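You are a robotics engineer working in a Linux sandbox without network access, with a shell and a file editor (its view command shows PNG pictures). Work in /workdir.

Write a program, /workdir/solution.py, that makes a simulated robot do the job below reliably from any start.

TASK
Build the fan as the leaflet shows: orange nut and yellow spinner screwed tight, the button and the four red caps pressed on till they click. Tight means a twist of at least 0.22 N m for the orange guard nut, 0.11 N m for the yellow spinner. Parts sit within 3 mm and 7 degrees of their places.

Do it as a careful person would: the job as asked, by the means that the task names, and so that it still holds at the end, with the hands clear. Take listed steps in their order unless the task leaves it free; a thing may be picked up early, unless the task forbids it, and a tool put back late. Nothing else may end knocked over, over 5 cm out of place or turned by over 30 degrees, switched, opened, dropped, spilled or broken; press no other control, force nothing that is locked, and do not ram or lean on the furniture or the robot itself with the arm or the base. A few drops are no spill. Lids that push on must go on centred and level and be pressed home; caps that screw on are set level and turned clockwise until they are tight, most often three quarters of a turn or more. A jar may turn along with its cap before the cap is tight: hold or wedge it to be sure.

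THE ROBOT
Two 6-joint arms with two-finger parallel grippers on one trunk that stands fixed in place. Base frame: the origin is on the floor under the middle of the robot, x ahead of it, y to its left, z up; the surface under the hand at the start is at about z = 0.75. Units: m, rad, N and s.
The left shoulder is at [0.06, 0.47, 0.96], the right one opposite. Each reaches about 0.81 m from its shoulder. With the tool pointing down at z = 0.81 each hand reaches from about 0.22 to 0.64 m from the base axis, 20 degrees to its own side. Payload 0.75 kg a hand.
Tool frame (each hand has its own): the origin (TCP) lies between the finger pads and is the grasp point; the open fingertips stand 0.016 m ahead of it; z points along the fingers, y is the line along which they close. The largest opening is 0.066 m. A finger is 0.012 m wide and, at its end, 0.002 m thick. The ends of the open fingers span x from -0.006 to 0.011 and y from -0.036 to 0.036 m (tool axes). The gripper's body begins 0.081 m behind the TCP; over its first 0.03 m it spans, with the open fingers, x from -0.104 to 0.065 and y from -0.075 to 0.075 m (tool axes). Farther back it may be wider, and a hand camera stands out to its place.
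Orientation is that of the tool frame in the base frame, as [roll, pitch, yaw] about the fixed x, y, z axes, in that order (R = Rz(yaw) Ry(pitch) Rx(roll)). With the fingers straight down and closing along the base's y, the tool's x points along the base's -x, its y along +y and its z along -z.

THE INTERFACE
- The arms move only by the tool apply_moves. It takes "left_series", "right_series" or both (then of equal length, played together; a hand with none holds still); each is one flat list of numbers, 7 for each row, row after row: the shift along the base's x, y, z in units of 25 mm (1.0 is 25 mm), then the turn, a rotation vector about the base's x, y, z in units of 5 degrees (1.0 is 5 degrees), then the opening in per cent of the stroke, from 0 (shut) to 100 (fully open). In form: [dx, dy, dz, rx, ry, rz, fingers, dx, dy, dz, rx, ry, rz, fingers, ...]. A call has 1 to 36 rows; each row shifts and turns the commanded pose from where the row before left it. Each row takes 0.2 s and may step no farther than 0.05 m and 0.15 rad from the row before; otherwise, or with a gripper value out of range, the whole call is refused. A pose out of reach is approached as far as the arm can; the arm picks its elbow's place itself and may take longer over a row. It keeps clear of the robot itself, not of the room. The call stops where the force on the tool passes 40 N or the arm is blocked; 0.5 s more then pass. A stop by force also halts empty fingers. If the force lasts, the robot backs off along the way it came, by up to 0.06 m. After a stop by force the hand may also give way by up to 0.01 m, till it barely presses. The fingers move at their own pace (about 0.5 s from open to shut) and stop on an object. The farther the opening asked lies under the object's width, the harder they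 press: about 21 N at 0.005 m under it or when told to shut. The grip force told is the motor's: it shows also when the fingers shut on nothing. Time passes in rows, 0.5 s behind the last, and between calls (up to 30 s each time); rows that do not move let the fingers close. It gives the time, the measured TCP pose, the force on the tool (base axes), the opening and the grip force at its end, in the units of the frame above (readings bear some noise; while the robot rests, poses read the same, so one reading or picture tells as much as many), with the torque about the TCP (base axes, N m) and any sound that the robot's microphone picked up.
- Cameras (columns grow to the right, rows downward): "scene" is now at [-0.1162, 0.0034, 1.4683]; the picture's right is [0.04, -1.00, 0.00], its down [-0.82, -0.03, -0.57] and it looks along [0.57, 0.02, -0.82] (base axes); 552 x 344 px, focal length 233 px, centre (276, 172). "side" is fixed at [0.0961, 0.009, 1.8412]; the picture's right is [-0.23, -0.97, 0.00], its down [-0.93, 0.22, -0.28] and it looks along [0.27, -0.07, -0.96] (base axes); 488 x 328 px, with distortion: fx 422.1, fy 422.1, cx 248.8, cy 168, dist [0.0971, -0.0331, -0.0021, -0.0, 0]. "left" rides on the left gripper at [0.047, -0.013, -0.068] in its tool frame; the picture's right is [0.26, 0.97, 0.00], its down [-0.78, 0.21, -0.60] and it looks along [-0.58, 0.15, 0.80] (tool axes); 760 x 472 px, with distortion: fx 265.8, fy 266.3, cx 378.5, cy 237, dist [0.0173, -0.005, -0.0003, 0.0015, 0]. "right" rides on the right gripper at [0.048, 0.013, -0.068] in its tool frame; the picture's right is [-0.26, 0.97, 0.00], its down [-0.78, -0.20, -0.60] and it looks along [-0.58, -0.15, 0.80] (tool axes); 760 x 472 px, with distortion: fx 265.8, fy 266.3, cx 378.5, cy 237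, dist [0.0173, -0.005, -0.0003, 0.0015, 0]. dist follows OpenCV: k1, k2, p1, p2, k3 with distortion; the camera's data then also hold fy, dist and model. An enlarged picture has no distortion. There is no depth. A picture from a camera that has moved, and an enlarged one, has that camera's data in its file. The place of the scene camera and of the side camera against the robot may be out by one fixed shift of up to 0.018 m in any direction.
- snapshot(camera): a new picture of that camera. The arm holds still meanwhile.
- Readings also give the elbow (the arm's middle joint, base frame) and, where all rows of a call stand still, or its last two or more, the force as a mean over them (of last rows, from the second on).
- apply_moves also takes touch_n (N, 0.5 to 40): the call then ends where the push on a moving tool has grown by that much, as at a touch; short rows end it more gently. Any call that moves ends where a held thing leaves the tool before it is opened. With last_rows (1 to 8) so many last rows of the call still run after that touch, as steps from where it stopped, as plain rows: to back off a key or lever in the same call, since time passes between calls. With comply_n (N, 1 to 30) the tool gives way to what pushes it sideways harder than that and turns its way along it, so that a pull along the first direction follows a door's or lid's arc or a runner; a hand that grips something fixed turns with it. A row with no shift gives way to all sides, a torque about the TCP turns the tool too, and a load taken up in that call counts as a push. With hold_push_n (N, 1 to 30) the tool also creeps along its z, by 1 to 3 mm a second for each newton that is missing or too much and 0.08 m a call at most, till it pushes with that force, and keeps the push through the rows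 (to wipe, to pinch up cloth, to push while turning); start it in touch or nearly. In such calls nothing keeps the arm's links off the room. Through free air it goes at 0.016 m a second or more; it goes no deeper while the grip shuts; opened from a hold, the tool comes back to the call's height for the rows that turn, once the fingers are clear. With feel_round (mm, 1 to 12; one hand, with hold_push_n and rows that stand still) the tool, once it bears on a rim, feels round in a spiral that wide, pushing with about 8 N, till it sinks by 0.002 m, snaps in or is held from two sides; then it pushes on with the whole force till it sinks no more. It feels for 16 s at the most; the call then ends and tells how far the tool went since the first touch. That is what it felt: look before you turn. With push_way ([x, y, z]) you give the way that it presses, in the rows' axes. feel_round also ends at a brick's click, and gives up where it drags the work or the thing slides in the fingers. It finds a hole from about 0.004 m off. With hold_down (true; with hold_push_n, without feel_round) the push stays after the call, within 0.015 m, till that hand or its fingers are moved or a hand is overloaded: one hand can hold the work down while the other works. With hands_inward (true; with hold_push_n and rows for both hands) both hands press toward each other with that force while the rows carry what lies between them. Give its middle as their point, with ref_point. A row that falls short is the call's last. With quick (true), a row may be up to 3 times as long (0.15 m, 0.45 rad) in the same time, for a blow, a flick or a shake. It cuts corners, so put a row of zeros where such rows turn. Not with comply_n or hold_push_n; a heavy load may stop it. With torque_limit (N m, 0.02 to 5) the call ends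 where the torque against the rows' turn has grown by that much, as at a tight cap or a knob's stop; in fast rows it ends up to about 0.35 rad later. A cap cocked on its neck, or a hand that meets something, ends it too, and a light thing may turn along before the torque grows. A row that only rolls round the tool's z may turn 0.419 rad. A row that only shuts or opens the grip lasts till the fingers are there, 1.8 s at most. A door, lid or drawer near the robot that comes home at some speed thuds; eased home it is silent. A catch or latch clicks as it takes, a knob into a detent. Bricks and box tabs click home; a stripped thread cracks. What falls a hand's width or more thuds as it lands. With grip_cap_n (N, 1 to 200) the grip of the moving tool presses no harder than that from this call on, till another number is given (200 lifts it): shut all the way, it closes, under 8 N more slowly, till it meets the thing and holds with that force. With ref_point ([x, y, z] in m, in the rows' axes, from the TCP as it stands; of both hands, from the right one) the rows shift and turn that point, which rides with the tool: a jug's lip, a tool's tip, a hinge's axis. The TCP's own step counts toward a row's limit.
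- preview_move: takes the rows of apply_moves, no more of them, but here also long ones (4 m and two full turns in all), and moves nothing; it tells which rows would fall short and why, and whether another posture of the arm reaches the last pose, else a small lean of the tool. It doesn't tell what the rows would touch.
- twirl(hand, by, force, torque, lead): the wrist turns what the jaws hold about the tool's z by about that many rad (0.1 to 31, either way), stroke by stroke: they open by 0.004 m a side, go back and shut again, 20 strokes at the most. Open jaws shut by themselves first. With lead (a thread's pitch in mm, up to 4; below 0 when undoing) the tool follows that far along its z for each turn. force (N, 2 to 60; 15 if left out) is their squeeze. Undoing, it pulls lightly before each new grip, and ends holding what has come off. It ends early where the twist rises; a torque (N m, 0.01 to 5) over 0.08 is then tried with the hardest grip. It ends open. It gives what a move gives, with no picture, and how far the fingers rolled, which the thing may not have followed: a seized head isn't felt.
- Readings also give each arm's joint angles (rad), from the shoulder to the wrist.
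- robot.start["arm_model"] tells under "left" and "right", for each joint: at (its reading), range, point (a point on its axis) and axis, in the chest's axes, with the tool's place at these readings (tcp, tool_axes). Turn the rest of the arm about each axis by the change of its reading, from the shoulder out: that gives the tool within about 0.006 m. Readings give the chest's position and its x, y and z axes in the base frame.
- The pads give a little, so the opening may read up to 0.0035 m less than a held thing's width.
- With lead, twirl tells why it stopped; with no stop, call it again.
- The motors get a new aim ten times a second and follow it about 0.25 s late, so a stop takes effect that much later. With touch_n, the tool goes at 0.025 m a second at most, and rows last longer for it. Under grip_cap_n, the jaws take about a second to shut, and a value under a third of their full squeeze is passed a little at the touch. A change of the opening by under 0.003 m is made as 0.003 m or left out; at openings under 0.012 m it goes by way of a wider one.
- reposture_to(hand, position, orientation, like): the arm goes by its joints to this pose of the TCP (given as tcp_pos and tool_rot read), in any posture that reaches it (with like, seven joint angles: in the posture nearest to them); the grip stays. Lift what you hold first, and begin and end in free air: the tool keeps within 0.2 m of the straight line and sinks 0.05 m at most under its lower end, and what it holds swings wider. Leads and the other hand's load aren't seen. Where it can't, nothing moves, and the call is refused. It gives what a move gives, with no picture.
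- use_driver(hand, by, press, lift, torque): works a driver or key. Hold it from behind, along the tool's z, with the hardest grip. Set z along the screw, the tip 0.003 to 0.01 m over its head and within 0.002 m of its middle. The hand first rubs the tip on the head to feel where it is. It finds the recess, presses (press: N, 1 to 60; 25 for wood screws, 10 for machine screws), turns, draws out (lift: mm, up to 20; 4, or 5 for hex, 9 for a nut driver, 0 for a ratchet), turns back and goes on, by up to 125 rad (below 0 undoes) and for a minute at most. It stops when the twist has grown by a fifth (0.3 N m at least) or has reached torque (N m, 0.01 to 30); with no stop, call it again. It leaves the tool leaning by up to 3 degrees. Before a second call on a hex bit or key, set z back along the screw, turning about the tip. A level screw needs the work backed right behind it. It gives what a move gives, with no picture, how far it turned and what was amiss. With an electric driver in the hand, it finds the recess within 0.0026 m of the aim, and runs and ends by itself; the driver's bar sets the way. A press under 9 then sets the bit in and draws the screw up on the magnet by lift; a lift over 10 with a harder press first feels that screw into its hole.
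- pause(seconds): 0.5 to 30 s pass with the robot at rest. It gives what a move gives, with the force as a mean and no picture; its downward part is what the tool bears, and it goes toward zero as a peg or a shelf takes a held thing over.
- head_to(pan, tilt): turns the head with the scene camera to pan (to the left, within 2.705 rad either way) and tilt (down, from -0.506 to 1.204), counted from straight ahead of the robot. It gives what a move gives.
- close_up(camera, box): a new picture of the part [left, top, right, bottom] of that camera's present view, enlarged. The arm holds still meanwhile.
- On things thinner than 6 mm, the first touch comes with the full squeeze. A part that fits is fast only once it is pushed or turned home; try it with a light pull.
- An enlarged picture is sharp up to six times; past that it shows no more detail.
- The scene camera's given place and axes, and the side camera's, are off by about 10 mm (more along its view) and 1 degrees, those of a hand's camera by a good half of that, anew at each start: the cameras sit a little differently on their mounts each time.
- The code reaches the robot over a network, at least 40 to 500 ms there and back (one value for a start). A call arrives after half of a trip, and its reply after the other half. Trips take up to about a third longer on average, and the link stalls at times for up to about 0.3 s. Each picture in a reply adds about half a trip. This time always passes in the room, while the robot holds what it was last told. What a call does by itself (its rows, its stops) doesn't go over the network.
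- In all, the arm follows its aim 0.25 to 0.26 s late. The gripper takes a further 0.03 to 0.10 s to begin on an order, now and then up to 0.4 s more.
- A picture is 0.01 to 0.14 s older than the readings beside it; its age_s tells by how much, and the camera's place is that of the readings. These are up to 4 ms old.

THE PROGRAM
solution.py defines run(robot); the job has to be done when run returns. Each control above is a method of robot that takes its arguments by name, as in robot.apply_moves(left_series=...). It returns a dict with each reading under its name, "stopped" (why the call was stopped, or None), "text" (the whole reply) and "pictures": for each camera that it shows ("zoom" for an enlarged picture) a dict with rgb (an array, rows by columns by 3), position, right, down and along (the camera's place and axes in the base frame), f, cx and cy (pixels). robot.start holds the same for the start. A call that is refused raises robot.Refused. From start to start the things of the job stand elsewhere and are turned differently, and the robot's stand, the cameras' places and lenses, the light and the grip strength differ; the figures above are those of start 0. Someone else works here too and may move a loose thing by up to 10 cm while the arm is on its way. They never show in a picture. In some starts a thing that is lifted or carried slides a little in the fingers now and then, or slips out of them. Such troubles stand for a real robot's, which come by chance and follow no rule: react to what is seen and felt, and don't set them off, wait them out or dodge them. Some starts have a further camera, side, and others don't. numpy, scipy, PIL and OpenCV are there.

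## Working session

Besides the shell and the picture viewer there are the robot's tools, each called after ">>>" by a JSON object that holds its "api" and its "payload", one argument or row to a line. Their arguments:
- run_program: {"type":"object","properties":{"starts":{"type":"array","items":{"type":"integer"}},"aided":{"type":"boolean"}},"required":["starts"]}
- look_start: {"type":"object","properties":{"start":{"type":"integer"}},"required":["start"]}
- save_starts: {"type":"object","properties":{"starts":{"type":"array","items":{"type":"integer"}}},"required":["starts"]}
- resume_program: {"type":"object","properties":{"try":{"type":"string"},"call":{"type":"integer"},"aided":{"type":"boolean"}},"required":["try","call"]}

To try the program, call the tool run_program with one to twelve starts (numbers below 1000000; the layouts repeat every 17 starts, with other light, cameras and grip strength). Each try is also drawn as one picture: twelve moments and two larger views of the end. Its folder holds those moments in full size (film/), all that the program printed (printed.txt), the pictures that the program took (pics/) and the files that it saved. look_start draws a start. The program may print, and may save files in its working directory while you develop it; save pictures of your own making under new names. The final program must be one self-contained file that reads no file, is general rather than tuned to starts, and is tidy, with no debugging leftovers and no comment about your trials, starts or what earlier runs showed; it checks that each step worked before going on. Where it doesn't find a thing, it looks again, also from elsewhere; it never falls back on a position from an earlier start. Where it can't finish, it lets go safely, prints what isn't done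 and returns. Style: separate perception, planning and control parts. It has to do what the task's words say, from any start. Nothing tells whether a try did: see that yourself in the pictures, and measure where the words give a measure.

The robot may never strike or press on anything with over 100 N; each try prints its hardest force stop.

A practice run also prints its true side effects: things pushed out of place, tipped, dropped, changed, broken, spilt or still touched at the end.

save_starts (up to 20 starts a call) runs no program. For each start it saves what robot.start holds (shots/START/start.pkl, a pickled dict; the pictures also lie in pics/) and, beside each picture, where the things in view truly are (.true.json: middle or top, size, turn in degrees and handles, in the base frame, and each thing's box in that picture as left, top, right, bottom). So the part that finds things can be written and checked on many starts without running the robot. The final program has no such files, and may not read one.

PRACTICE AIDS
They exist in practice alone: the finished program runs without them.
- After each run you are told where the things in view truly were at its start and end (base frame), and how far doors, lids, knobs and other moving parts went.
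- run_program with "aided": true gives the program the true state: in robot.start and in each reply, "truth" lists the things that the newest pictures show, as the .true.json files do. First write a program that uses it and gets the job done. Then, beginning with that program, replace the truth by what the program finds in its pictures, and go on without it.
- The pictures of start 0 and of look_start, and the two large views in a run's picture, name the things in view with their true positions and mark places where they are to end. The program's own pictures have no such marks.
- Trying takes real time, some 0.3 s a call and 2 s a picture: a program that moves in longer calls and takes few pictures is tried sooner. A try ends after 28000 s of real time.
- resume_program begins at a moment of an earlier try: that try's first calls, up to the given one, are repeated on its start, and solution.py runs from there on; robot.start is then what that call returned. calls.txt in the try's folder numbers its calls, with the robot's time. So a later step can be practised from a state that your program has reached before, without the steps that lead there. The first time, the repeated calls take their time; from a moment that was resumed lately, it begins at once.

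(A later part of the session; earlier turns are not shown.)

```bash
cd /workdir && wc -l src/* && cat src/m_skills.py
```

```text
   138 src/a_geometry.py
    73 src/b_mesh.py
   129 src/c_shapes.py
   116 src/d_kin.py
   124 src/d_world.py
   237 src/e_vision.py
   171 src/f_search.py
   257 src/f_track.py
    64 src/f_unseated.py
   131 src/g_calibration.py
   134 src/h_room.py
   317 src/i_holds.py
   193 src/j_station.py
   227 src/k_arm.py
   201 src/l_crew.py
   372 src/m_skills.py
   148 src/n_job.py
  3032 total

# ======================================================================================
# Control: handling the parts
# ======================================================================================

SEATING_TURNS = np.array([0, 1, -1, 0, 2, -2]) * DEG     # how the front guard is turned from try to try
WOUND_BACK, STROKE = -2.75, 5.2     # the wrist's angle before a stroke of screwing, and the stroke
HARDEST_DRAG = 32                   # the force reading, joint friction included, at which a hold on the fan is given up
FREE_STROKES, MOST_STROKES = 7, 12   # a thread runs free for a little over six turns


@dataclass
class Load:
    """A part in a hand."""
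    arm: Arm
    part: Part
    held: np.ndarray        # its pose in the tool frame
    plan: Transfer

    @property
    def kind(self):
        return self.part.kind

    @property
    def place(self):
        return self.arm.tool @ self.held

    @property
    def cloud(self):
        return apply(self.held, self.kind.cloud[::3])


class Hands(Crew):
    """The single actions of the job. Each one checks its result and raises a Setback if that is amiss."""
    load = None
    mislaid = None      # the step whose part has left the hand on its way to its seat
    pending = None      # the step whose part is on its seat but has not yet been seen to be home
    strokes = 0         # how many strokes of screwing it has had
    tugs = 0            # how often the fan has been drawn along by a part that is screwed on
    fastened = 0        # 1 once that part has been pressed or screwed on, more if it needs nothing else for sure

    def find_fan(self, shot, load=(), world=None):
        if not locate_fan(shot, world or self.world, load):
            raise Setback("the fan is not where it was")

    def find_again(self, arm, part):
        """Measures a part from close by. Tells whether it lies as it was thought to."""
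        world, before = self.world, part.place
        shot = self.look(arm, around(part.kind, part.place, 20 * MM))
        if part in world.fan:
            self.find_fan(shot)
        else:
            part.place = refind(shot, world, part)
            if part.place is None:
                world.forget(part)
                raise Setback(f"the {part.kind.name} is not where it was")
        part.inspected &= is_near(part.kind, part.place, before, 30 * DEG)
        return is_near(part.kind, part.place, before, 8 * DEG)

    def inspect(self, part):
        """Looks closely at a small part that does not stand upright, to see how it rests and which end is which."""
        for _ in range(2):
            axis = part.place[:3, 2] if abs(part.place[2, 2]) < 0.5 else None
            if self.find_again(self.bring_eye_to(part, axis), part) or tilt_of(part.place) < 1:
                break
        part.inspected = True

    def grasp(self, plan):
        """Shuts a hand on a part. If the part turns out to lie otherwise, it only notes that and gives False."""
        arm, part = self.arms[plan.side], plan.part
        self.travel(arm, backed(part.place @ plan.hold, LOOK_BACK), GRIPS[part.kind].wide)
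        if not self.find_again(arm, part):
            return False
        goal = part.place @ plan.hold
        if arm.approach(goal, way=goal[:3, 2]) > 3 * MM:
            raise Setback(f"the fingers did not get round the {part.kind.name}")
        if arm.resistance(goal[:3, 2]) > 8:
            arm.ease()
        arm.shut()
        if not arm.holds(part.kind):
            raise Setback(f"the fingers shut to {arm.opening / MM:.0f} mm on the {part.kind.name}")
        return True

    def take(self, plan):
        """Lifts a part and measures how it lies in the hand."""
        if not self.grasp(plan):
            return False
        arm, part = self.arms[plan.side], plan.part
        held = inverse(arm.tool) @ part.place
        held = shifted(held, [0, inverse(plan.hold)[1, 3] - held[1, 3], 0])
        self.world.forget(part)
        self.load = Load(arm, part, held, plan)
        self.lift_clear()
        self.watch_load()
        return True

    def lift_clear(self):
        """Raises the part in the hand straight up, off the board or out of whatever it stands in."""
        load, arm, cloud = self.load, self.load.arm, self.world.cloud()
        around_it = cloud[np.linalg.norm(cloud[:, :2] - load.place[:2, 3], axis=1) < load.kind.radius + 3 * MM]
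        height = max(45 * MM, around_it[:, 2].max(initial=0) + 12 * MM - load.place[2, 3])
        start = arm.tool
        arm.move(lifted(start, 15 * MM), 0.3)
        if arm.resistance(UP) > 9.5 and arm.miss(start)[2] > -5 * MM:
            self.mislaid = load.plan.step
            self.let_go(arm, GRIPS[load.kind].loose)
            raise Setback(f"the {load.kind.name} is stuck")
        arm.move(arm.chain.drawn_in(lifted(start, min(height, 90 * MM))))

    def watch_load(self, *subjects):
        """Checks that the part is still in the hand and measures how it lies there."""
        load = self.load
        if not load.arm.holds(load.kind):
            raise Setback(f"the {load.kind.name} has slipped out of the fingers")
        shot = self.look(load.arm, np.vstack([around(load.kind, load.place, 8 * MM), *subjects]))
        held = held_pose(shot, load.kind, load.held, self.world.parts)
        if held is None:
            raise Setback(f"the {load.kind.name} does not show in the hand")
        load.held, load.part.place = held, shot.tool @ held
        return shot

    def carry(self, place):
        load = self.load
        self.travel(load.arm, load.arm.chain.drawn_in(place @ inverse(load.held)), load=load.cloud)

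    def let_go(self, arm, opening):
        """Opens the fingers and draws them off the part."""
        with contextlib.suppress(Setback):
            arm.ease()
        arm.open_to(opening)
        self.load = None
        arm.move(backed(arm.tool, 20 * MM), 0.3)
        arm.move(arm.chain.drawn_in(backed(arm.tool, LOOK_BACK - 20 * MM)))

    def set_down(self, spot, hold):
        """Leaves the part in the hand at a spot on the board."""
        load = self.load
        arm, part = load.arm, load.part
        self.travel(arm, arm.chain.drawn_in(lifted(spot @ hold, 35 * MM)), load=load.cloud)
        self.watch_load()
        goal = plan_lowering(arm.chain, self.world, load.kind, spot, hold, load.held)
        if arm.approach(lifted(goal, 4 * MM), load.held[:3, 3]) > 4 * MM:
            arm.chain.failed.append(arm.tool)
            raise Setback(f"something is in the way under the {load.kind.name}")
        arm.push(2)
        part.place = settled(part.kind, load.place)
        self.let_go(arm, max(GRIPS[part.kind].wide, plan_release(self.world, part, arm.tool)))
        self.world.loose.append(part)
        self.find_again(arm, part)

    def drag(self, plan):
        """Draws the fan along the board, taking some of its weight so that its feet slide."""
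        before = plan.part.place
        if not self.grasp(plan):
            return
        for step, part in self.world.fitted.items():
            if part is plan.part:       # a part that has served as a handle is tightened again
                self.expect(step)
                self.strokes, self.tugs = FREE_STROKES, self.tugs + 1
        arm = self.arms[plan.side]
        start = arm.tool
        goal = plan.spot @ inverse(before) @ start
        try:
            for _ in range(7):
                if arm.miss(start)[2] > -4 * MM:
                    arm.nudge(np.r_[7 * MM * UP, 0, 0, 0])
            for tool in waypoints(start, goal, int(length(arm.miss(goal)) / (15 * MM)) + 3)[1:] + [goal]:
                step = difference(lifted(tool, 4 * MM * (arm.resistance(UP) < 10)), arm.tool)
                arm.nudge(step * min(1, 25 * MM / length(step[:3])))
                if not arm.holds(plan.part.kind):
                    raise Setback("the fan has slipped out of the fingers")
                if length(arm.reading("ft_force")) > HARDEST_DRAG:
                    arm.chain.failed.append(arm.tool)
                    break
        finally:
            motion = difference(arm.tool, start) * [1, 1, 0, 0, 0, 1]
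            self.world.move_fan(nudged(plan.part.place, motion) @ inverse(plan.part.place))
        self.let_go(arm, GRIPS[plan.part.kind].wide)
        self.find_fan(self.look(arm))

    def sight_seat(self, step):
        """Measures the part in the hand, in pictures that also show its seat."""
        return self.watch_load(around(CAP, lifted(self.world.seat(step), max(0.0, step.entry - CAP.height))))

    def choose_turn(self, step):
        turn = plan_seating(self.load.arm.chain, self.world, step, self.load.held)
        if turn is None:
            raise Setback(f"the {step.kind.name} cannot be brought to its seat as it lies in the hand")
        return turn

    def hand_at_seat(self, step, turn):
        return self.world.seat(step) @ turn @ inverse(self.load.held)

    def look_at_seat(self, step, turn):
        """Measures the part in the hand and its seat together. Gives the hand's pose for the part's home."""
        shot = self.sight_seat(step)
        if step.kind in SMALL:
            locate_fan(shot, self.world, [self.load.part])
        elif step.kind is not FRONT:    # from close by it hides the rear guard
            track_fan(shot, self.world, 4 * MM, [self.load.part])
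        return self.hand_at_seat(step, turn)

    def insert(self, step, turn):
        """Lowers the part in the hand onto its seat. Tells whether it has gone on."""
        arm, point, clicks = self.load.arm, self.load.held[:3, 3], self.link.clicks
        arm.approach(lifted(self.hand_at_seat(step, turn), step.entry + HOVER), point)
        goal, point = self.look_at_seat(step, turn), self.load.held[:3, 3]
        if angle_between(goal[:3, 2], arm.tool[:3, 2]) > 2.5 * DEG:
            arm.move(lifted(goal, step.entry + HOVER + 5 * MM), 0.3)
        arm.creep(lifted(goal, step.entry + 2 * MM), point, onward=True)
        if step.kind is REAR:
            if arm.creep(lifted(goal, -1.5 * MM), point, press=7 * MM) < 6 * MM:
                arm.shuffle(self.world.foot.place)
        elif step.kind is PROPELLER:
            arm.push(step.push, 3.0)
            if -arm.miss(goal, point)[2] > step.entry / 2:
                arm.feel_in(step.push)
        else:
            arm.feel_in(step.push)
        if self.link.clicks > clicks:
            return True
        arm.ease()
        if step.kind in SMALL:
            goal, point = self.look_at_seat(step, turn), self.load.held[:3, 3]
        miss = arm.miss(goal, point)
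        return (-miss[2] < (step.entry + step.rest) / 2 and tilt_of(self.load.place) < 15 * DEG
                and length(miss[:2]) < (3 * MM if step.kind in SMALL else 8 * MM))

    def press(self, arm, step, clicks):
        """Pushes down ever harder until there are more clicks than this."""
        for extra in (2, 6):
            if self.link.clicks == clicks:
                arm.push(step.push + extra, 2.4)

    def line_up(self, step, first):
        """Carries the part in the hand over its seat, wherever the fan now stands. Gives the turn to put it on with."""
        load, world = self.load, self.world
        self.carry(lifted(world.seat(step) @ self.choose_turn(step), step.over + FIRST_LOOK))
        may_be_hidden = first and step.kind is FRONT
        if not locate_fan(self.sight_seat(step), world, [load.part]) and not may_be_hidden:
            load.arm.chain.failed.append(load.arm.tool)
            raise Setback("the fan is not where it was")
        turn = self.choose_turn(step)
        self.carry(lifted(world.seat(step) @ turn, step.over + FIRST_LOOK))
        return turn

    def bring_home(self, step):
        """Puts the part in the hand on its seat, clicks it on if it clicks, and lets go."""
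        load, world = self.load, self.world
        arm, clicks = load.arm, self.link.clicks
        for tries, twist in enumerate(turns_about_z(SEATING_TURNS if step.kind is FRONT else np.zeros(3))):
            turn = self.line_up(step, first=not tries)
            before = load.held
            if self.insert(step, turn @ twist):
                break
            if step.kind in SMALL and not is_near(step.kind, load.held, before, 10 * DEG):
                raise Setback(f"the {step.kind.name} has tipped in the fingers")
            self.lift_clear()
        else:
            arm.chain.failed.append(arm.tool)
            raise Setback(f"the {step.kind.name} does not go onto its seat")
        if step.clicks:
            self.press(arm, step, clicks)
        load.part.place = load.place if step.kind is PROPELLER else load.place @ inverse(turn)
        opening = plan_release(world, load.part, arm.tool)
        world.fit(load.part, step)
        self.expect(step, step.clicks and self.link.clicks > clicks)
        self.let_go(arm, opening)

    def expect(self, step, clicked=False):
        """Notes that a step's part is to be looked at on its seat."""
        self.pending, self.strokes, self.fastened = step, 0, 2 * (clicked or not step.rest)

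    def error_on_seat(self, arm, step):
        """Measures a fitted part. Gives its pose in the frame of its home, or None if it does not show there."""
        part, below = self.world.fitted[step], self.world.up_to(step)
        shot, before = self.look(arm, around(step.kind, part.place, 15 * MM)), below.foot.place
        if not locate_fan(shot, below, [part]):
            return None
        part.place = below.foot.place @ inverse(before) @ part.place
        place = seated_pose(shot, below, step, part.place)
        part.place = part.place if place is None else place
        return None if place is None else inverse(below.seat(step)) @ place

    def height_on_seat(self, step):
        """How high over its home a fitted part sits; None if it is off its seat, and then it counts as loose again."""
        part, seen = self.world.fitted[step], False
        for eye in (self.eye_on, self.bring_eye_to):
            error = self.error_on_seat(eye(part), step)
            seen |= error is not None
            if error is not None and (is_seated(step, error) or self.fastened and step.rest):
                if step.kind is REAR:
                    self.world.centre_under_guard()
                return error[2, 3]
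        self.world.loose += [part] * seen
        del self.world.fitted[step]
        return None

    def centre_over(self, arm, step, earlier=None):
        """Brings the open fingers down around a part on the shaft, with the wrist wound back. Gives that pose.

        The strokes draw the fan under the hand, so the hand keeps towards an earlier pose lest the fan wander.
        """
        goal = screwing_pose(arm.chain, step, self.world.foot.place, WOUND_BACK)
        self.travel(arm, arm.chain.drawn_in(lifted(goal, SCREW_LOOK)), GRIPS[step.kind].wide)
        self.find_fan(self.look(arm, around(step.kind, self.world.fitted[step].place, 15 * MM)))
        goal = screwing_pose(arm.chain, step, self.world.foot.place, WOUND_BACK)
        if earlier is not None:
            back = (earlier - goal)[:3, 3] * [1, 1, 0]
            goal = shifted(goal, back * 3 * MM / max(3 * MM, length(back)))
        if arm.approach(goal) > 3 * MM:
            raise Setback(f"the fingers did not get round the {step.kind.name}")
        arm.ease()
        return goal

    def tighten(self, arm, step, idle):
        """One stroke in small steps, given the twist that the wrist shows when idle. Tells whether the part is tight.

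        The readings are noisy, so medians count. A slightly lower twist that lasts will do, as the fingers may slip.
        """
        twists, free = [0.0] * 16, False
        while arm.angles[5] < WOUND_BACK + STROKE:
            arm.roll(0.15 if free else 0.03)
            twists.append(arm.twist - idle)
            free = max(twists[-2:]) < 0.08
            if np.median(twists[-3:]) > step.twist or np.median(twists[-16:]) > 0.82 * step.twist:
                return True
        return False

    def screw_on(self, step):
        """Runs a part down its thread in quick strokes, and then tightens it."""
        place = self.world.foot.place
        arm = min(self.arms.values(), key=lambda arm: (screwing_cost(arm.chain, step, place),
                                                       length(place[:3, 3] - arm.chain.shoulder)))
        goal, idles = self.centre_over(arm, step), []
        for _ in range(MOST_STROKES):
            arm.roll(0.15)
            idles.append(arm.twist)
            arm.shut()
            if not arm.holds(step.kind):
                raise Setback(f"the fingers shut to {arm.opening / MM:.0f} mm on the {step.kind.name}")
            self.strokes += 1
            if self.strokes <= FREE_STROKES:
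                if not arm.spin(STROKE, 0.6 * step.twist):
                    self.strokes = FREE_STROKES
                    arm.ease()
            elif self.tighten(arm, step, np.median(idles)):
                self.fastened += 1
                return self.let_go(arm, GRIPS[step.kind].wide)
            arm.open_to(GRIPS[step.kind].wide)
            arm.roll(WOUND_BACK - arm.angles[5])
            miss = arm.miss(goal)
            if length(miss[:2]) > 3.5 * MM or abs(miss[2]) > 2.5 * MM:
                goal = self.centre_over(arm, step, goal)
        raise Setback(f"the {step.kind.name} does not come tight")

    def push_on(self, step):
        """Presses a part on with the shut fingertips."""
        part, clicks = self.world.fitted[step], self.link.clicks
        plan = plan_push(self.chains, self.world, step)
        if not plan.part:
            raise Setback(f"the top of the {step.kind.name} cannot be reached")
        arm = self.arms[plan.side]
        self.travel(arm, arm.chain.drawn_in(lifted(self.world.seat(step) @ plan.hold, 30 * MM)), GRIPS[step.kind].wide)
        self.find_fan(self.look(arm, around(step.kind, part.place)))
        goal = self.world.seat(step) @ plan.hold
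        arm.shut()
        arm.approach(lifted(goal, step.rest + 2 * MM))
        self.press(arm, step, clicks)
        self.fastened += 1 + (self.link.clicks > clicks)
        arm.move(arm.chain.drawn_in(lifted(arm.tool, 30 * MM)))
        arm.open_to(GRIPS[step.kind].wide)
```

```bash
cd /workdir && cat src/n_job.py && cat src/f_track.py
```

```text
# ======================================================================================
# Control: the job
# ======================================================================================

MOST_ACTIONS = 70
MOST_SETBACKS = 16
MOST_TUGS = 3


class Job(Hands):
    """Works through the leaflet, and picks up again after setbacks."""

    def __init__(self, robot):
        super().__init__(robot)
        self.station = None         # where the fan is to be built
        self.surveyed = False

    @property
    def undone(self):
        return [self.pending] * bool(self.pending) + (self.world.steps_left if self.world else STEPS)

    def next_transfer(self):
        world, kind = self.world, self.world.steps_left[0].kind
        if not any(part.kind is kind for part in world.loose):
            raise Setback(f"the {kind.name} is nowhere to be seen")
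        if self.station is not None and (stands_at(world, self.station) or not world.on_fan(REAR)):
            plan = plan_next(self.chains, world, self.station)
            if plan.part:
                return plan
        self.station = plan_station(self.chains, world) if self.tugs < MOST_TUGS else world.foot.place
        plan = plan_next(self.chains, world, self.station)
        if not plan.part:
            raise Setback(f"no way is found to fit the {kind.name}")
        return plan

    def secure(self, step):
        """Looks at a part on its seat, and screws or presses it home if it is not there yet."""
        height = self.height_on_seat(step)
        if height is None:
            self.pending = None
            raise Setback(f"the {step.kind.name} is not on its seat")
        if self.fastened > (height > 2.5 * MM):
            self.pending = None
        elif step.twist:
            self.screw_on(step)
        else:
            self.push_on(step)

    def take_stock(self):
        """Finds everything afresh. A part may have dropped onto its seat or onto something, or been jolted off it."""
        world, shots = self.world, self.survey()
        step, self.mislaid, self.surveyed = self.mislaid, None, True
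        if step and step.kind in missing_kinds(world):
            world.fit(Part(step.kind, lifted(world.seat(step), step.rest)), step)
            return self.expect(step)
        if missing_kinds(world):
            self.seek_strays(shots)
        for step in list(world.fitted)[-1:]:
            if not step.rest and not self.pending:
                self.expect(step)

    def act(self):
        """Does the next thing that is due."""
        if self.load:
            return self.put_back()
        if not self.surveyed:
            self.take_stock()
        if self.pending:
            return self.secure(self.pending)
        for part in self.world.loose:
            if part.kind in SMALL and tilt_of(part.place) > 6 * DEG and not part.inspected:
                return self.inspect(part)
        plan = self.next_transfer()
        if plan.part in self.world.fan:
            self.drag(plan)
        elif self.take(plan):
            if plan.step:
                self.bring_home(plan.step)
            else:
                self.set_down(plan.spot, plan.hold)

    def put_back(self):
        """Leaves the part in the hand on the board, or on whatever is under it if there is no way to the board."""
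        load = self.load
        self.surveyed = False
        plan = plan_unloading(load.arm.chain, self.world, load.plan)
        try:
            if plan.part:
                self.set_down(plan.spot, plan.hold)
        finally:
            if self.load:
                load.arm.push(2, MOST_ROWS * ROW_TIME)
                self.let_go(load.arm, FULL_OPENING)

    def recover(self):
        """Frees the hands from whatever they were at."""
        self.surveyed = False
        if self.load and not self.load.arm.holds(self.load.kind):
            self.mislaid, self.load = self.load.plan.step, None
        obstacles = Obstacles(self.world)
        for arm in self.arms.values():
            with contextlib.suppress(Setback):
                if self.load and arm is self.load.arm:
                    arm.ease()
                    self.lift_clear()
                elif obstacles.room(arm.chain, arm.tool, arm.opening) < 10 * MM:
                    self.let_go(arm, min(FULL_OPENING, arm.opening + 8 * MM))

    def work(self):
        setbacks = []
        for _ in range(MOST_ACTIONS):
            if not self.undone or len(setbacks) > MOST_SETBACKS:
                break
            try:
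                self.act()
            except (Setback, ValueError) as setback:    # the latter comes of a fit or a plan that has no solution
                print(f"Setback: {setback}.")
                if str(setback) in setbacks[-2:]:       # it is tried in another way next
                    for arm in self.arms.values():
                        arm.chain.failed.append(arm.tool)
                setbacks.append(str(setback))
                self.recover()

    def finish(self):
        """Leaves nothing in the hands and takes them clear of the work."""
        with contextlib.suppress(Setback):
            if self.load:
                self.put_back()
        self.recover()
        for arm in self.arms.values():
            with contextlib.suppress(Setback):
                self.park(arm)


def run(robot):
    job = Job(robot)
    try:
        job.begin()
        job.work()
    except Setback as setback:
        print(f"Stopped: {setback}.")
    if job.world:
        job.finish()
    if job.undone:
        print("Not done: " + ", ".join(step.kind.name for step in job.undone) + ".")
    else:
        print("The fan is built.")

# ======================================================================================
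# Perception: finding the parts and the fan
# ======================================================================================

LEAST_SCORE = {FOOT: 0.35, REAR: 0.2, FRONT: 0.13, GUARDS: 0.13, PROPELLER: 0.45, NUT: 0.22, SPINNER: 0.35,
               BUTTON: 0.25, CAP: 0.35}
LEAST_SHARE = 0.4
LEVEL = np.array([0.4, 0.4, 5]) * DEG       # how far a part that stands on the board may be turned from a guess


def lying_pose(kind):
    """A part on its side over the origin, its top towards x."""
    return pose([-kind.height / 2, 0, kind.radius], rot_y(np.pi / 2))


def middle_of(kind, place):
    return apply(place, kind.height / 2 * UP)


def is_near(kind, place, other, turn):
    """Whether two poses of a part are the same, but for the errors of measuring and for this much of a turn."""
    turned = length(difference(place, other)[3:]) if kind.period else angle_between(place[:3, 2], other[:3, 2])
    return length(middle_of(kind, place) - middle_of(kind, other)) < 10 * MM and turned < turn


def settled(kind, place):
    """Where a part ends up on the board once it is let go at a pose just over it."""
    if tilt_of(place) < 1:
        return lifted(righted(place), BOARD_TOP - place[2, 3])
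    return pose(np.r_[middle_of(kind, place)[:2], BOARD_TOP], rot_z(heading(place[:3, 2]))) @ lying_pose(kind)


def end_for_end(kind, place):
    return place @ pose(kind.height * UP, rot_y(np.pi))


def unrolled(place):
    """A round part's pose. If it lies on its side, it is rolled so that its x points down."""
    return place @ turns_about_z(heading(-place[2])) if abs(place[2, 2]) < 0.5 else place


def stances(kind, point, world):
    """The ways in which a small part may rest over a point, likeliest first, as (pose, doubt of the turn) pairs."""
    beyond, doubt = world.beyond_board(point), 6 * MM
    if beyond < doubt:
        yield pose(np.r_[point[:2], BOARD_TOP]), LEVEL * [1, 1, 0.01]
    if beyond > kind.radius - doubt:
        yield pose(np.r_[point[:2], TABLE_TOP]), LEVEL * [1, 1, 0.01]
    if -doubt < beyond < kind.radius + doubt:
        outwards = unit([world.beyond_board(point + 1e-3 * axis) - beyond for axis in np.eye(3)])
        slope = np.arcsin((BOARD_TOP - TABLE_TOP) / (1.4 * kind.radius))
        leaning = pose(rotation=rot(np.cross(UP, outwards) * slope))
        middle = np.r_[point[:2], TABLE_TOP + kind.radius * np.sin(slope) + kind.height / 2 * np.cos(slope)]
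        yield shifted(leaning, middle - middle_of(kind, leaning)), np.array([10, 10, 0.05]) * DEG
    for yaw in np.arange(12) * 30 * DEG:
        yield pose(np.r_[point[:2], world.floor(point)], rot_z(yaw)) @ lying_pose(kind), np.array([2, 2, 15]) * DEG


def settle_small(shot, kind, point, world, others):
    """Fits a small part that was seen over a point, whichever way it rests."""
    best = None
    for rank, (guess, turn) in enumerate(stances(kind, point, world)):
        fit = measure(shot, kind, guess, others, np.array([5, 5, 1]) * MM, turn, 5 * MM)
        if tilt_of(guess) > 1:      # the flatter a part is, the less likely it is to lie on its side
            fit.share -= 0.08 * kind.radius / kind.height
        if best is None or fit.share > best.share + 0.02:
            best = fit
        if best.share > 0.93 and rank == 0:
            break
    return best


def hole_contrast(shot, place, height):
    """How much the middle of one end of a knob stands out from the ring around it. A bright one may be a gleam."""
    rings = [np.c_[circle(radius, 16), np.full(16, height)] for radius in (1 * MM, 2.2 * MM, 5 * MM, 6 * MM)]
    rgb = shot.colours(apply(place, np.array(rings)))[0]
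    darker = np.log(np.median(rgb[2:].sum(-1)) + 20) - np.log(rgb[:2].sum(-1) + 20)
    return float(np.maximum(darker, -0.4 * darker).mean())


def right_way_round(shot, kind, place):
    """Turns a knob's pose end for end if the end that faces the camera shows that it is the other one."""
    facing_share = unit(shot.camera[:3, 3] - middle_of(kind, place)) @ place[:3, 2]
    if kind is NUT:     # its ends look alike, and it is too flat to roll over
        return end_for_end(kind, place) if place[2, 2] < -0.5 else place
    if abs(facing_share) < 0.3:
        return place
    top_shows = facing_share > 0
    holed = hole_contrast(shot, place, kind.height * top_shows) > 0.2
    return end_for_end(kind, place) if holed == top_shows else place


def fit_candidate(shot, kind, place, world, others):
    """Fits a part at a place that a search has turned up."""
    if kind in SMALL:
        return settle_small(shot, kind, place[:3, 3], world, others)
    astride = world.beyond_board(place[:3, 3]) > -kind.radius and kind is not FOOT
    shift, turn = np.array([5, 5, 3 if astride else 1]) * MM, 4 * DEG if astride else LEVEL
    return measure(shot, kind, place, others, shift, turn, 7 * MM)


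def refit(shot, world, part):
    """The best fit for a loose part that should be near its known place; None if nothing like it shows there."""
    kind, others = part.kind, world.without(part).parts
    point = middle_of(kind, part.place)
    floor = np.r_[point[:2], world.floor(point)]
    yaws = heading(part.place[:3, 0]) + np.arange(-3, 4) * 4 * DEG if kind.period else None
    found = [place for score, place in search(shot, kind, floor, (0.025, 0.025), yaws) if score > LEAST_SCORE[kind]]
    if kind in SMALL:
        found = sorted(found, key=lambda place: length(place[:2, 3] - point[:2])) + [pose(floor)]
    fits = [fit_candidate(shot, kind, place, world, others) for place in found[:1] if not world.is_astray(part)]
    if not fits or fits[0].share < 0.9:
        fits.append(measure(shot, kind, part.place, others, 4 * MM, 5 * DEG, 6 * MM))
        fits[-1].share -= 0.05
    best = max(fits, key=lambda fit: fit.share)
    return best if best.share > LEAST_SHARE + 0.15 * (kind in SMALL) else None


def refind(shot, world, part):
    """The present pose of a loose part, turned like its known one where it looks the same; None if it is gone."""
    fit, kind = refit(shot, world, part), part.kind
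    if fit is None or kind not in SMALL:
        return fit and fit.place
    place = fit.place if fit.place[:3, 2] @ part.place[:3, 2] > -0.7 else end_for_end(kind, fit.place)
    if not part.inspected or not is_near(kind, place, part.place, 30 * DEG):
        place = right_way_round(shot, kind, place)
    return unrolled(pose(place[:3, 3], rot_between(part.place[:3, 2], place[:3, 2]) @ part.place[:3, :3]))


def still_there(shot, world, part):
    fit = measure(shot, part.kind, part.place, world.without(part).parts, 1.5 * MM, 1 * DEG, 4 * MM)
    return fit.share > (0.7 if part.kind in SMALL else 0.35 if part.kind is FRONT else 0.5)


def accounted_for(shot, kind, place, parts):
    """Whether what was found at a place lies within one of these parts, or in line with one as the camera sees it."""
    eye, point = shot.camera[:3, 3], middle_of(kind, place)
    for part in parts:
        middle = middle_of(part.kind, part.place)
        if part.kind is not FOOT and length(middle - point) < 0.7 * max(part.kind.radius, kind.radius) + 6 * MM:
            return True
        aside = length(np.cross(middle - eye, unit(point - eye)))
        if part.kind.paint == kind.paint and aside < part.kind.radius + 5 * MM:
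            return True
    ray = apply(inverse(shot.camera), point)
    return bool(first_hits(ray[None] / ray[2], shot.bodies(parts))[0][0] < ray[2]) and kind in SMALL


def missing_kinds(world):
    return [kind for kind in (REAR, PROPELLER, FRONT, NUT, SPINNER, CAP, BUTTON)
            for _ in range(sum(s.kind is kind for s in world.steps_left) - sum(p.kind is kind for p in world.loose))]


def is_other_guard(shot, world, kind, fit):
    """Whether a fit of one guard is rather a view of the other one."""
    other = {REAR: FRONT, FRONT: REAR}.get(kind)
    rival = other and refit(shot, world, Part(other, settled(other, fit.place)))
    return bool(rival) and rival.share > fit.share + 0.05


def find_missing(shot, world, kinds, least=0.5):
    """Adds to the world whichever of its missing parts of these kinds the shot shows."""
    for kind in kinds:
        for score, place in search(shot, kind, world.board[:3, 3], BOARD_HALF + [0.07, 0.14]):
            if kind not in missing_kinds(world) or score < LEAST_SCORE[kind]:
                break
            if not accounted_for(shot, kind, place, world.parts):
                fit = fit_candidate(shot, kind, place, world, world.parts)
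                if fit.share > (0.3 if kind is FRONT else least) and not is_other_guard(shot, world, kind, fit):
                    world.loose.append(Part(kind, fit.place))


def as_one(parts):
    """Parts as one kind, in the frame of the first."""
    frame = inverse(parts[0].place)
    return Kind("group", joined(*((part.kind.mesh, frame @ part.place) for part in parts)), parts[0].kind.paint)


def track_fan(shot, world, within, load=(), least=LEAST_SHARE):
    """Brings the fan's pose up to date, which may be this far off. Tells whether the fan was found."""
    anchor = world.on_fan(REAR) or world.foot
    kind = GUARDS if world.on_fan(FRONT) else anchor.kind
    others = [part for part in (*world.parts, *load) if part is not anchor and (kind, part.kind) != (GUARDS, FRONT)]
    guess = righted(anchor.place)
    guess[2, 3] = BOARD_TOP + (anchor.kind is REAR) * STEPS[1].home[2, 3]
    shift, turn, reach = np.array([3, 3, 1]) * MM, LEVEL, 3 * MM
    if within > 5 * MM:
        turns = min(kind.period / 2, 25 * within if kind is FOOT else 12 * within)
        yaws = heading(guess[:3, 0]) + np.arange(-turns, turns, 0.06)
        found = search(shot, kind, guess[:3, 3], (within, within), yaws)
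        if not found or found[0][0] < 0.5 * LEAST_SCORE[kind]:
            return False
        guess, reach = found[0][1], 6 * MM
        moved = guess @ inverse(anchor.place)
        others = [Part(part.kind, moved @ part.place) if part in world.fan else part for part in others]
    elif any(part.kind in (REAR, FRONT) for part in load):
        shift, turn, reach, least = np.array([1, 1, 0.7]) * MM, 0.5 * DEG, 2 * MM, 0.25
    shape = as_one([anchor, world.on_fan(FRONT)]) if kind is GUARDS else kind
    fit = measure(shot, shape, guess, others, shift, turn, reach)
    yaw = rear_turn(shot, fit.place, [*world.loose, *load]) if anchor.kind is REAR else 0
    if abs(yaw) > 1 * DEG:
        turned = fit.place @ pose(rotation=rot_z(yaw))
        caps = [part for part in world.fan if part.kind is CAP]
        others = [Part(CAP, turned @ inverse(guess) @ part.place) if part in caps else part for part in others]
        fit = max(fit, measure(shot, shape, turned, others, shift, turn, reach), key=lambda fit: fit.share)
    if fit.share < least or fit.share * fit.count < 16:
        return False
    world.move_fan(fit.place @ inverse(anchor.place))
    return True


def locate_fan(shot, world, load=()):
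    """Tracks the fan in ever wider bounds, in case it has been moved. Failing that, a poorer match in place will do."""
    return (any(track_fan(shot, world, within, load) for within in (4 * MM, 25 * MM, 125 * MM))
            or track_fan(shot, world, 4 * MM, load, 0.8 * LEAST_SHARE))


def seated_pose(shot, world, step, known):
    """The pose of a part that was last known to be about on its seat; None if it does not show there."""
    seat, play, best = world.seat(step), 0.6 if step.kind in SMALL else 2, None
    over = inverse(seat) @ known
    yaws = heading(over[:3, 0]) + np.arange(0, 90 if step.kind is PROPELLER else 1, 6) * DEG
    shift, turn = np.array([play, play, 4]) * MM, np.array([2, 2, 3]) * DEG
    tries = [(seat @ pose(over[2, 3] * UP, rot_z(yaw)), 1, 0) for yaw in yaws]
    for guess, scale, handicap in tries + [(known, 1, 0.1), (known, 2.5, 0.15)] * (step.kind not in SMALL):
        fit = measure(shot, step.kind, guess, world.parts, scale * shift, scale * turn, scale * 4 * MM)
        best = fit if best is None or fit.share > best.share + handicap else best
        if best.share > 0.8:
            break
    return best.place if best.share > LEAST_SHARE else None


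def is_seated(step, error):
    """Whether a part with this pose in the frame of its home is on its seat, though perhaps not yet fastened."""
    tilt, turn = (7 * DEG, np.inf) if step.kind in SMALL or step.kind is PROPELLER else (2.2 * DEG, 4 * DEG)
    return (length(error[:2, 3]) < 3.5 * MM and error[2, 3] < step.rest + 3.5 * MM and tilt_of(error) < tilt
            and abs(heading(error[:3, 0])) < turn)


def held_pose(shot, kind, held, others):
    """A held part's pose in the tool frame; None if it does not show. It may have drooped, slid or tipped there."""
    shift, turn = np.array([3, 0.4, 3]) * MM, np.array([1, 5, 2]) * DEG
    if kind is REAR:
        shift, turn = np.array([5, 2, 8]) * MM, np.array([6, 6, 3]) * DEG
    if kind in SMALL:
        moved = [pose(PAD, rot_y(angle)) @ pose(-PAD) @ held for angle in (-20 * DEG, 20 * DEG)]
    else:
        moved = [inverse(shot.tool) @ lifted(shot.tool @ held, -depth) for depth in (6 * MM, 12 * MM)]
    best = None
    for guess, scale, handicap in [(held, 1, 0), (held, 3, 0.03)] + [(guess, 1.5, 0.1) for guess in moved]:
        cover = spread(scale * shift, scale * turn, shot.tool[:3, :3])
        fit = measure_with(shot, kind, shot.tool @ guess, others, cover, scale * 4 * MM)
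        best = fit if best is None or fit.share > best.share + handicap else best
        if best.share > 0.85:
            break
    return inverse(shot.tool) @ best.place if best.share > LEAST_SHARE else None
```

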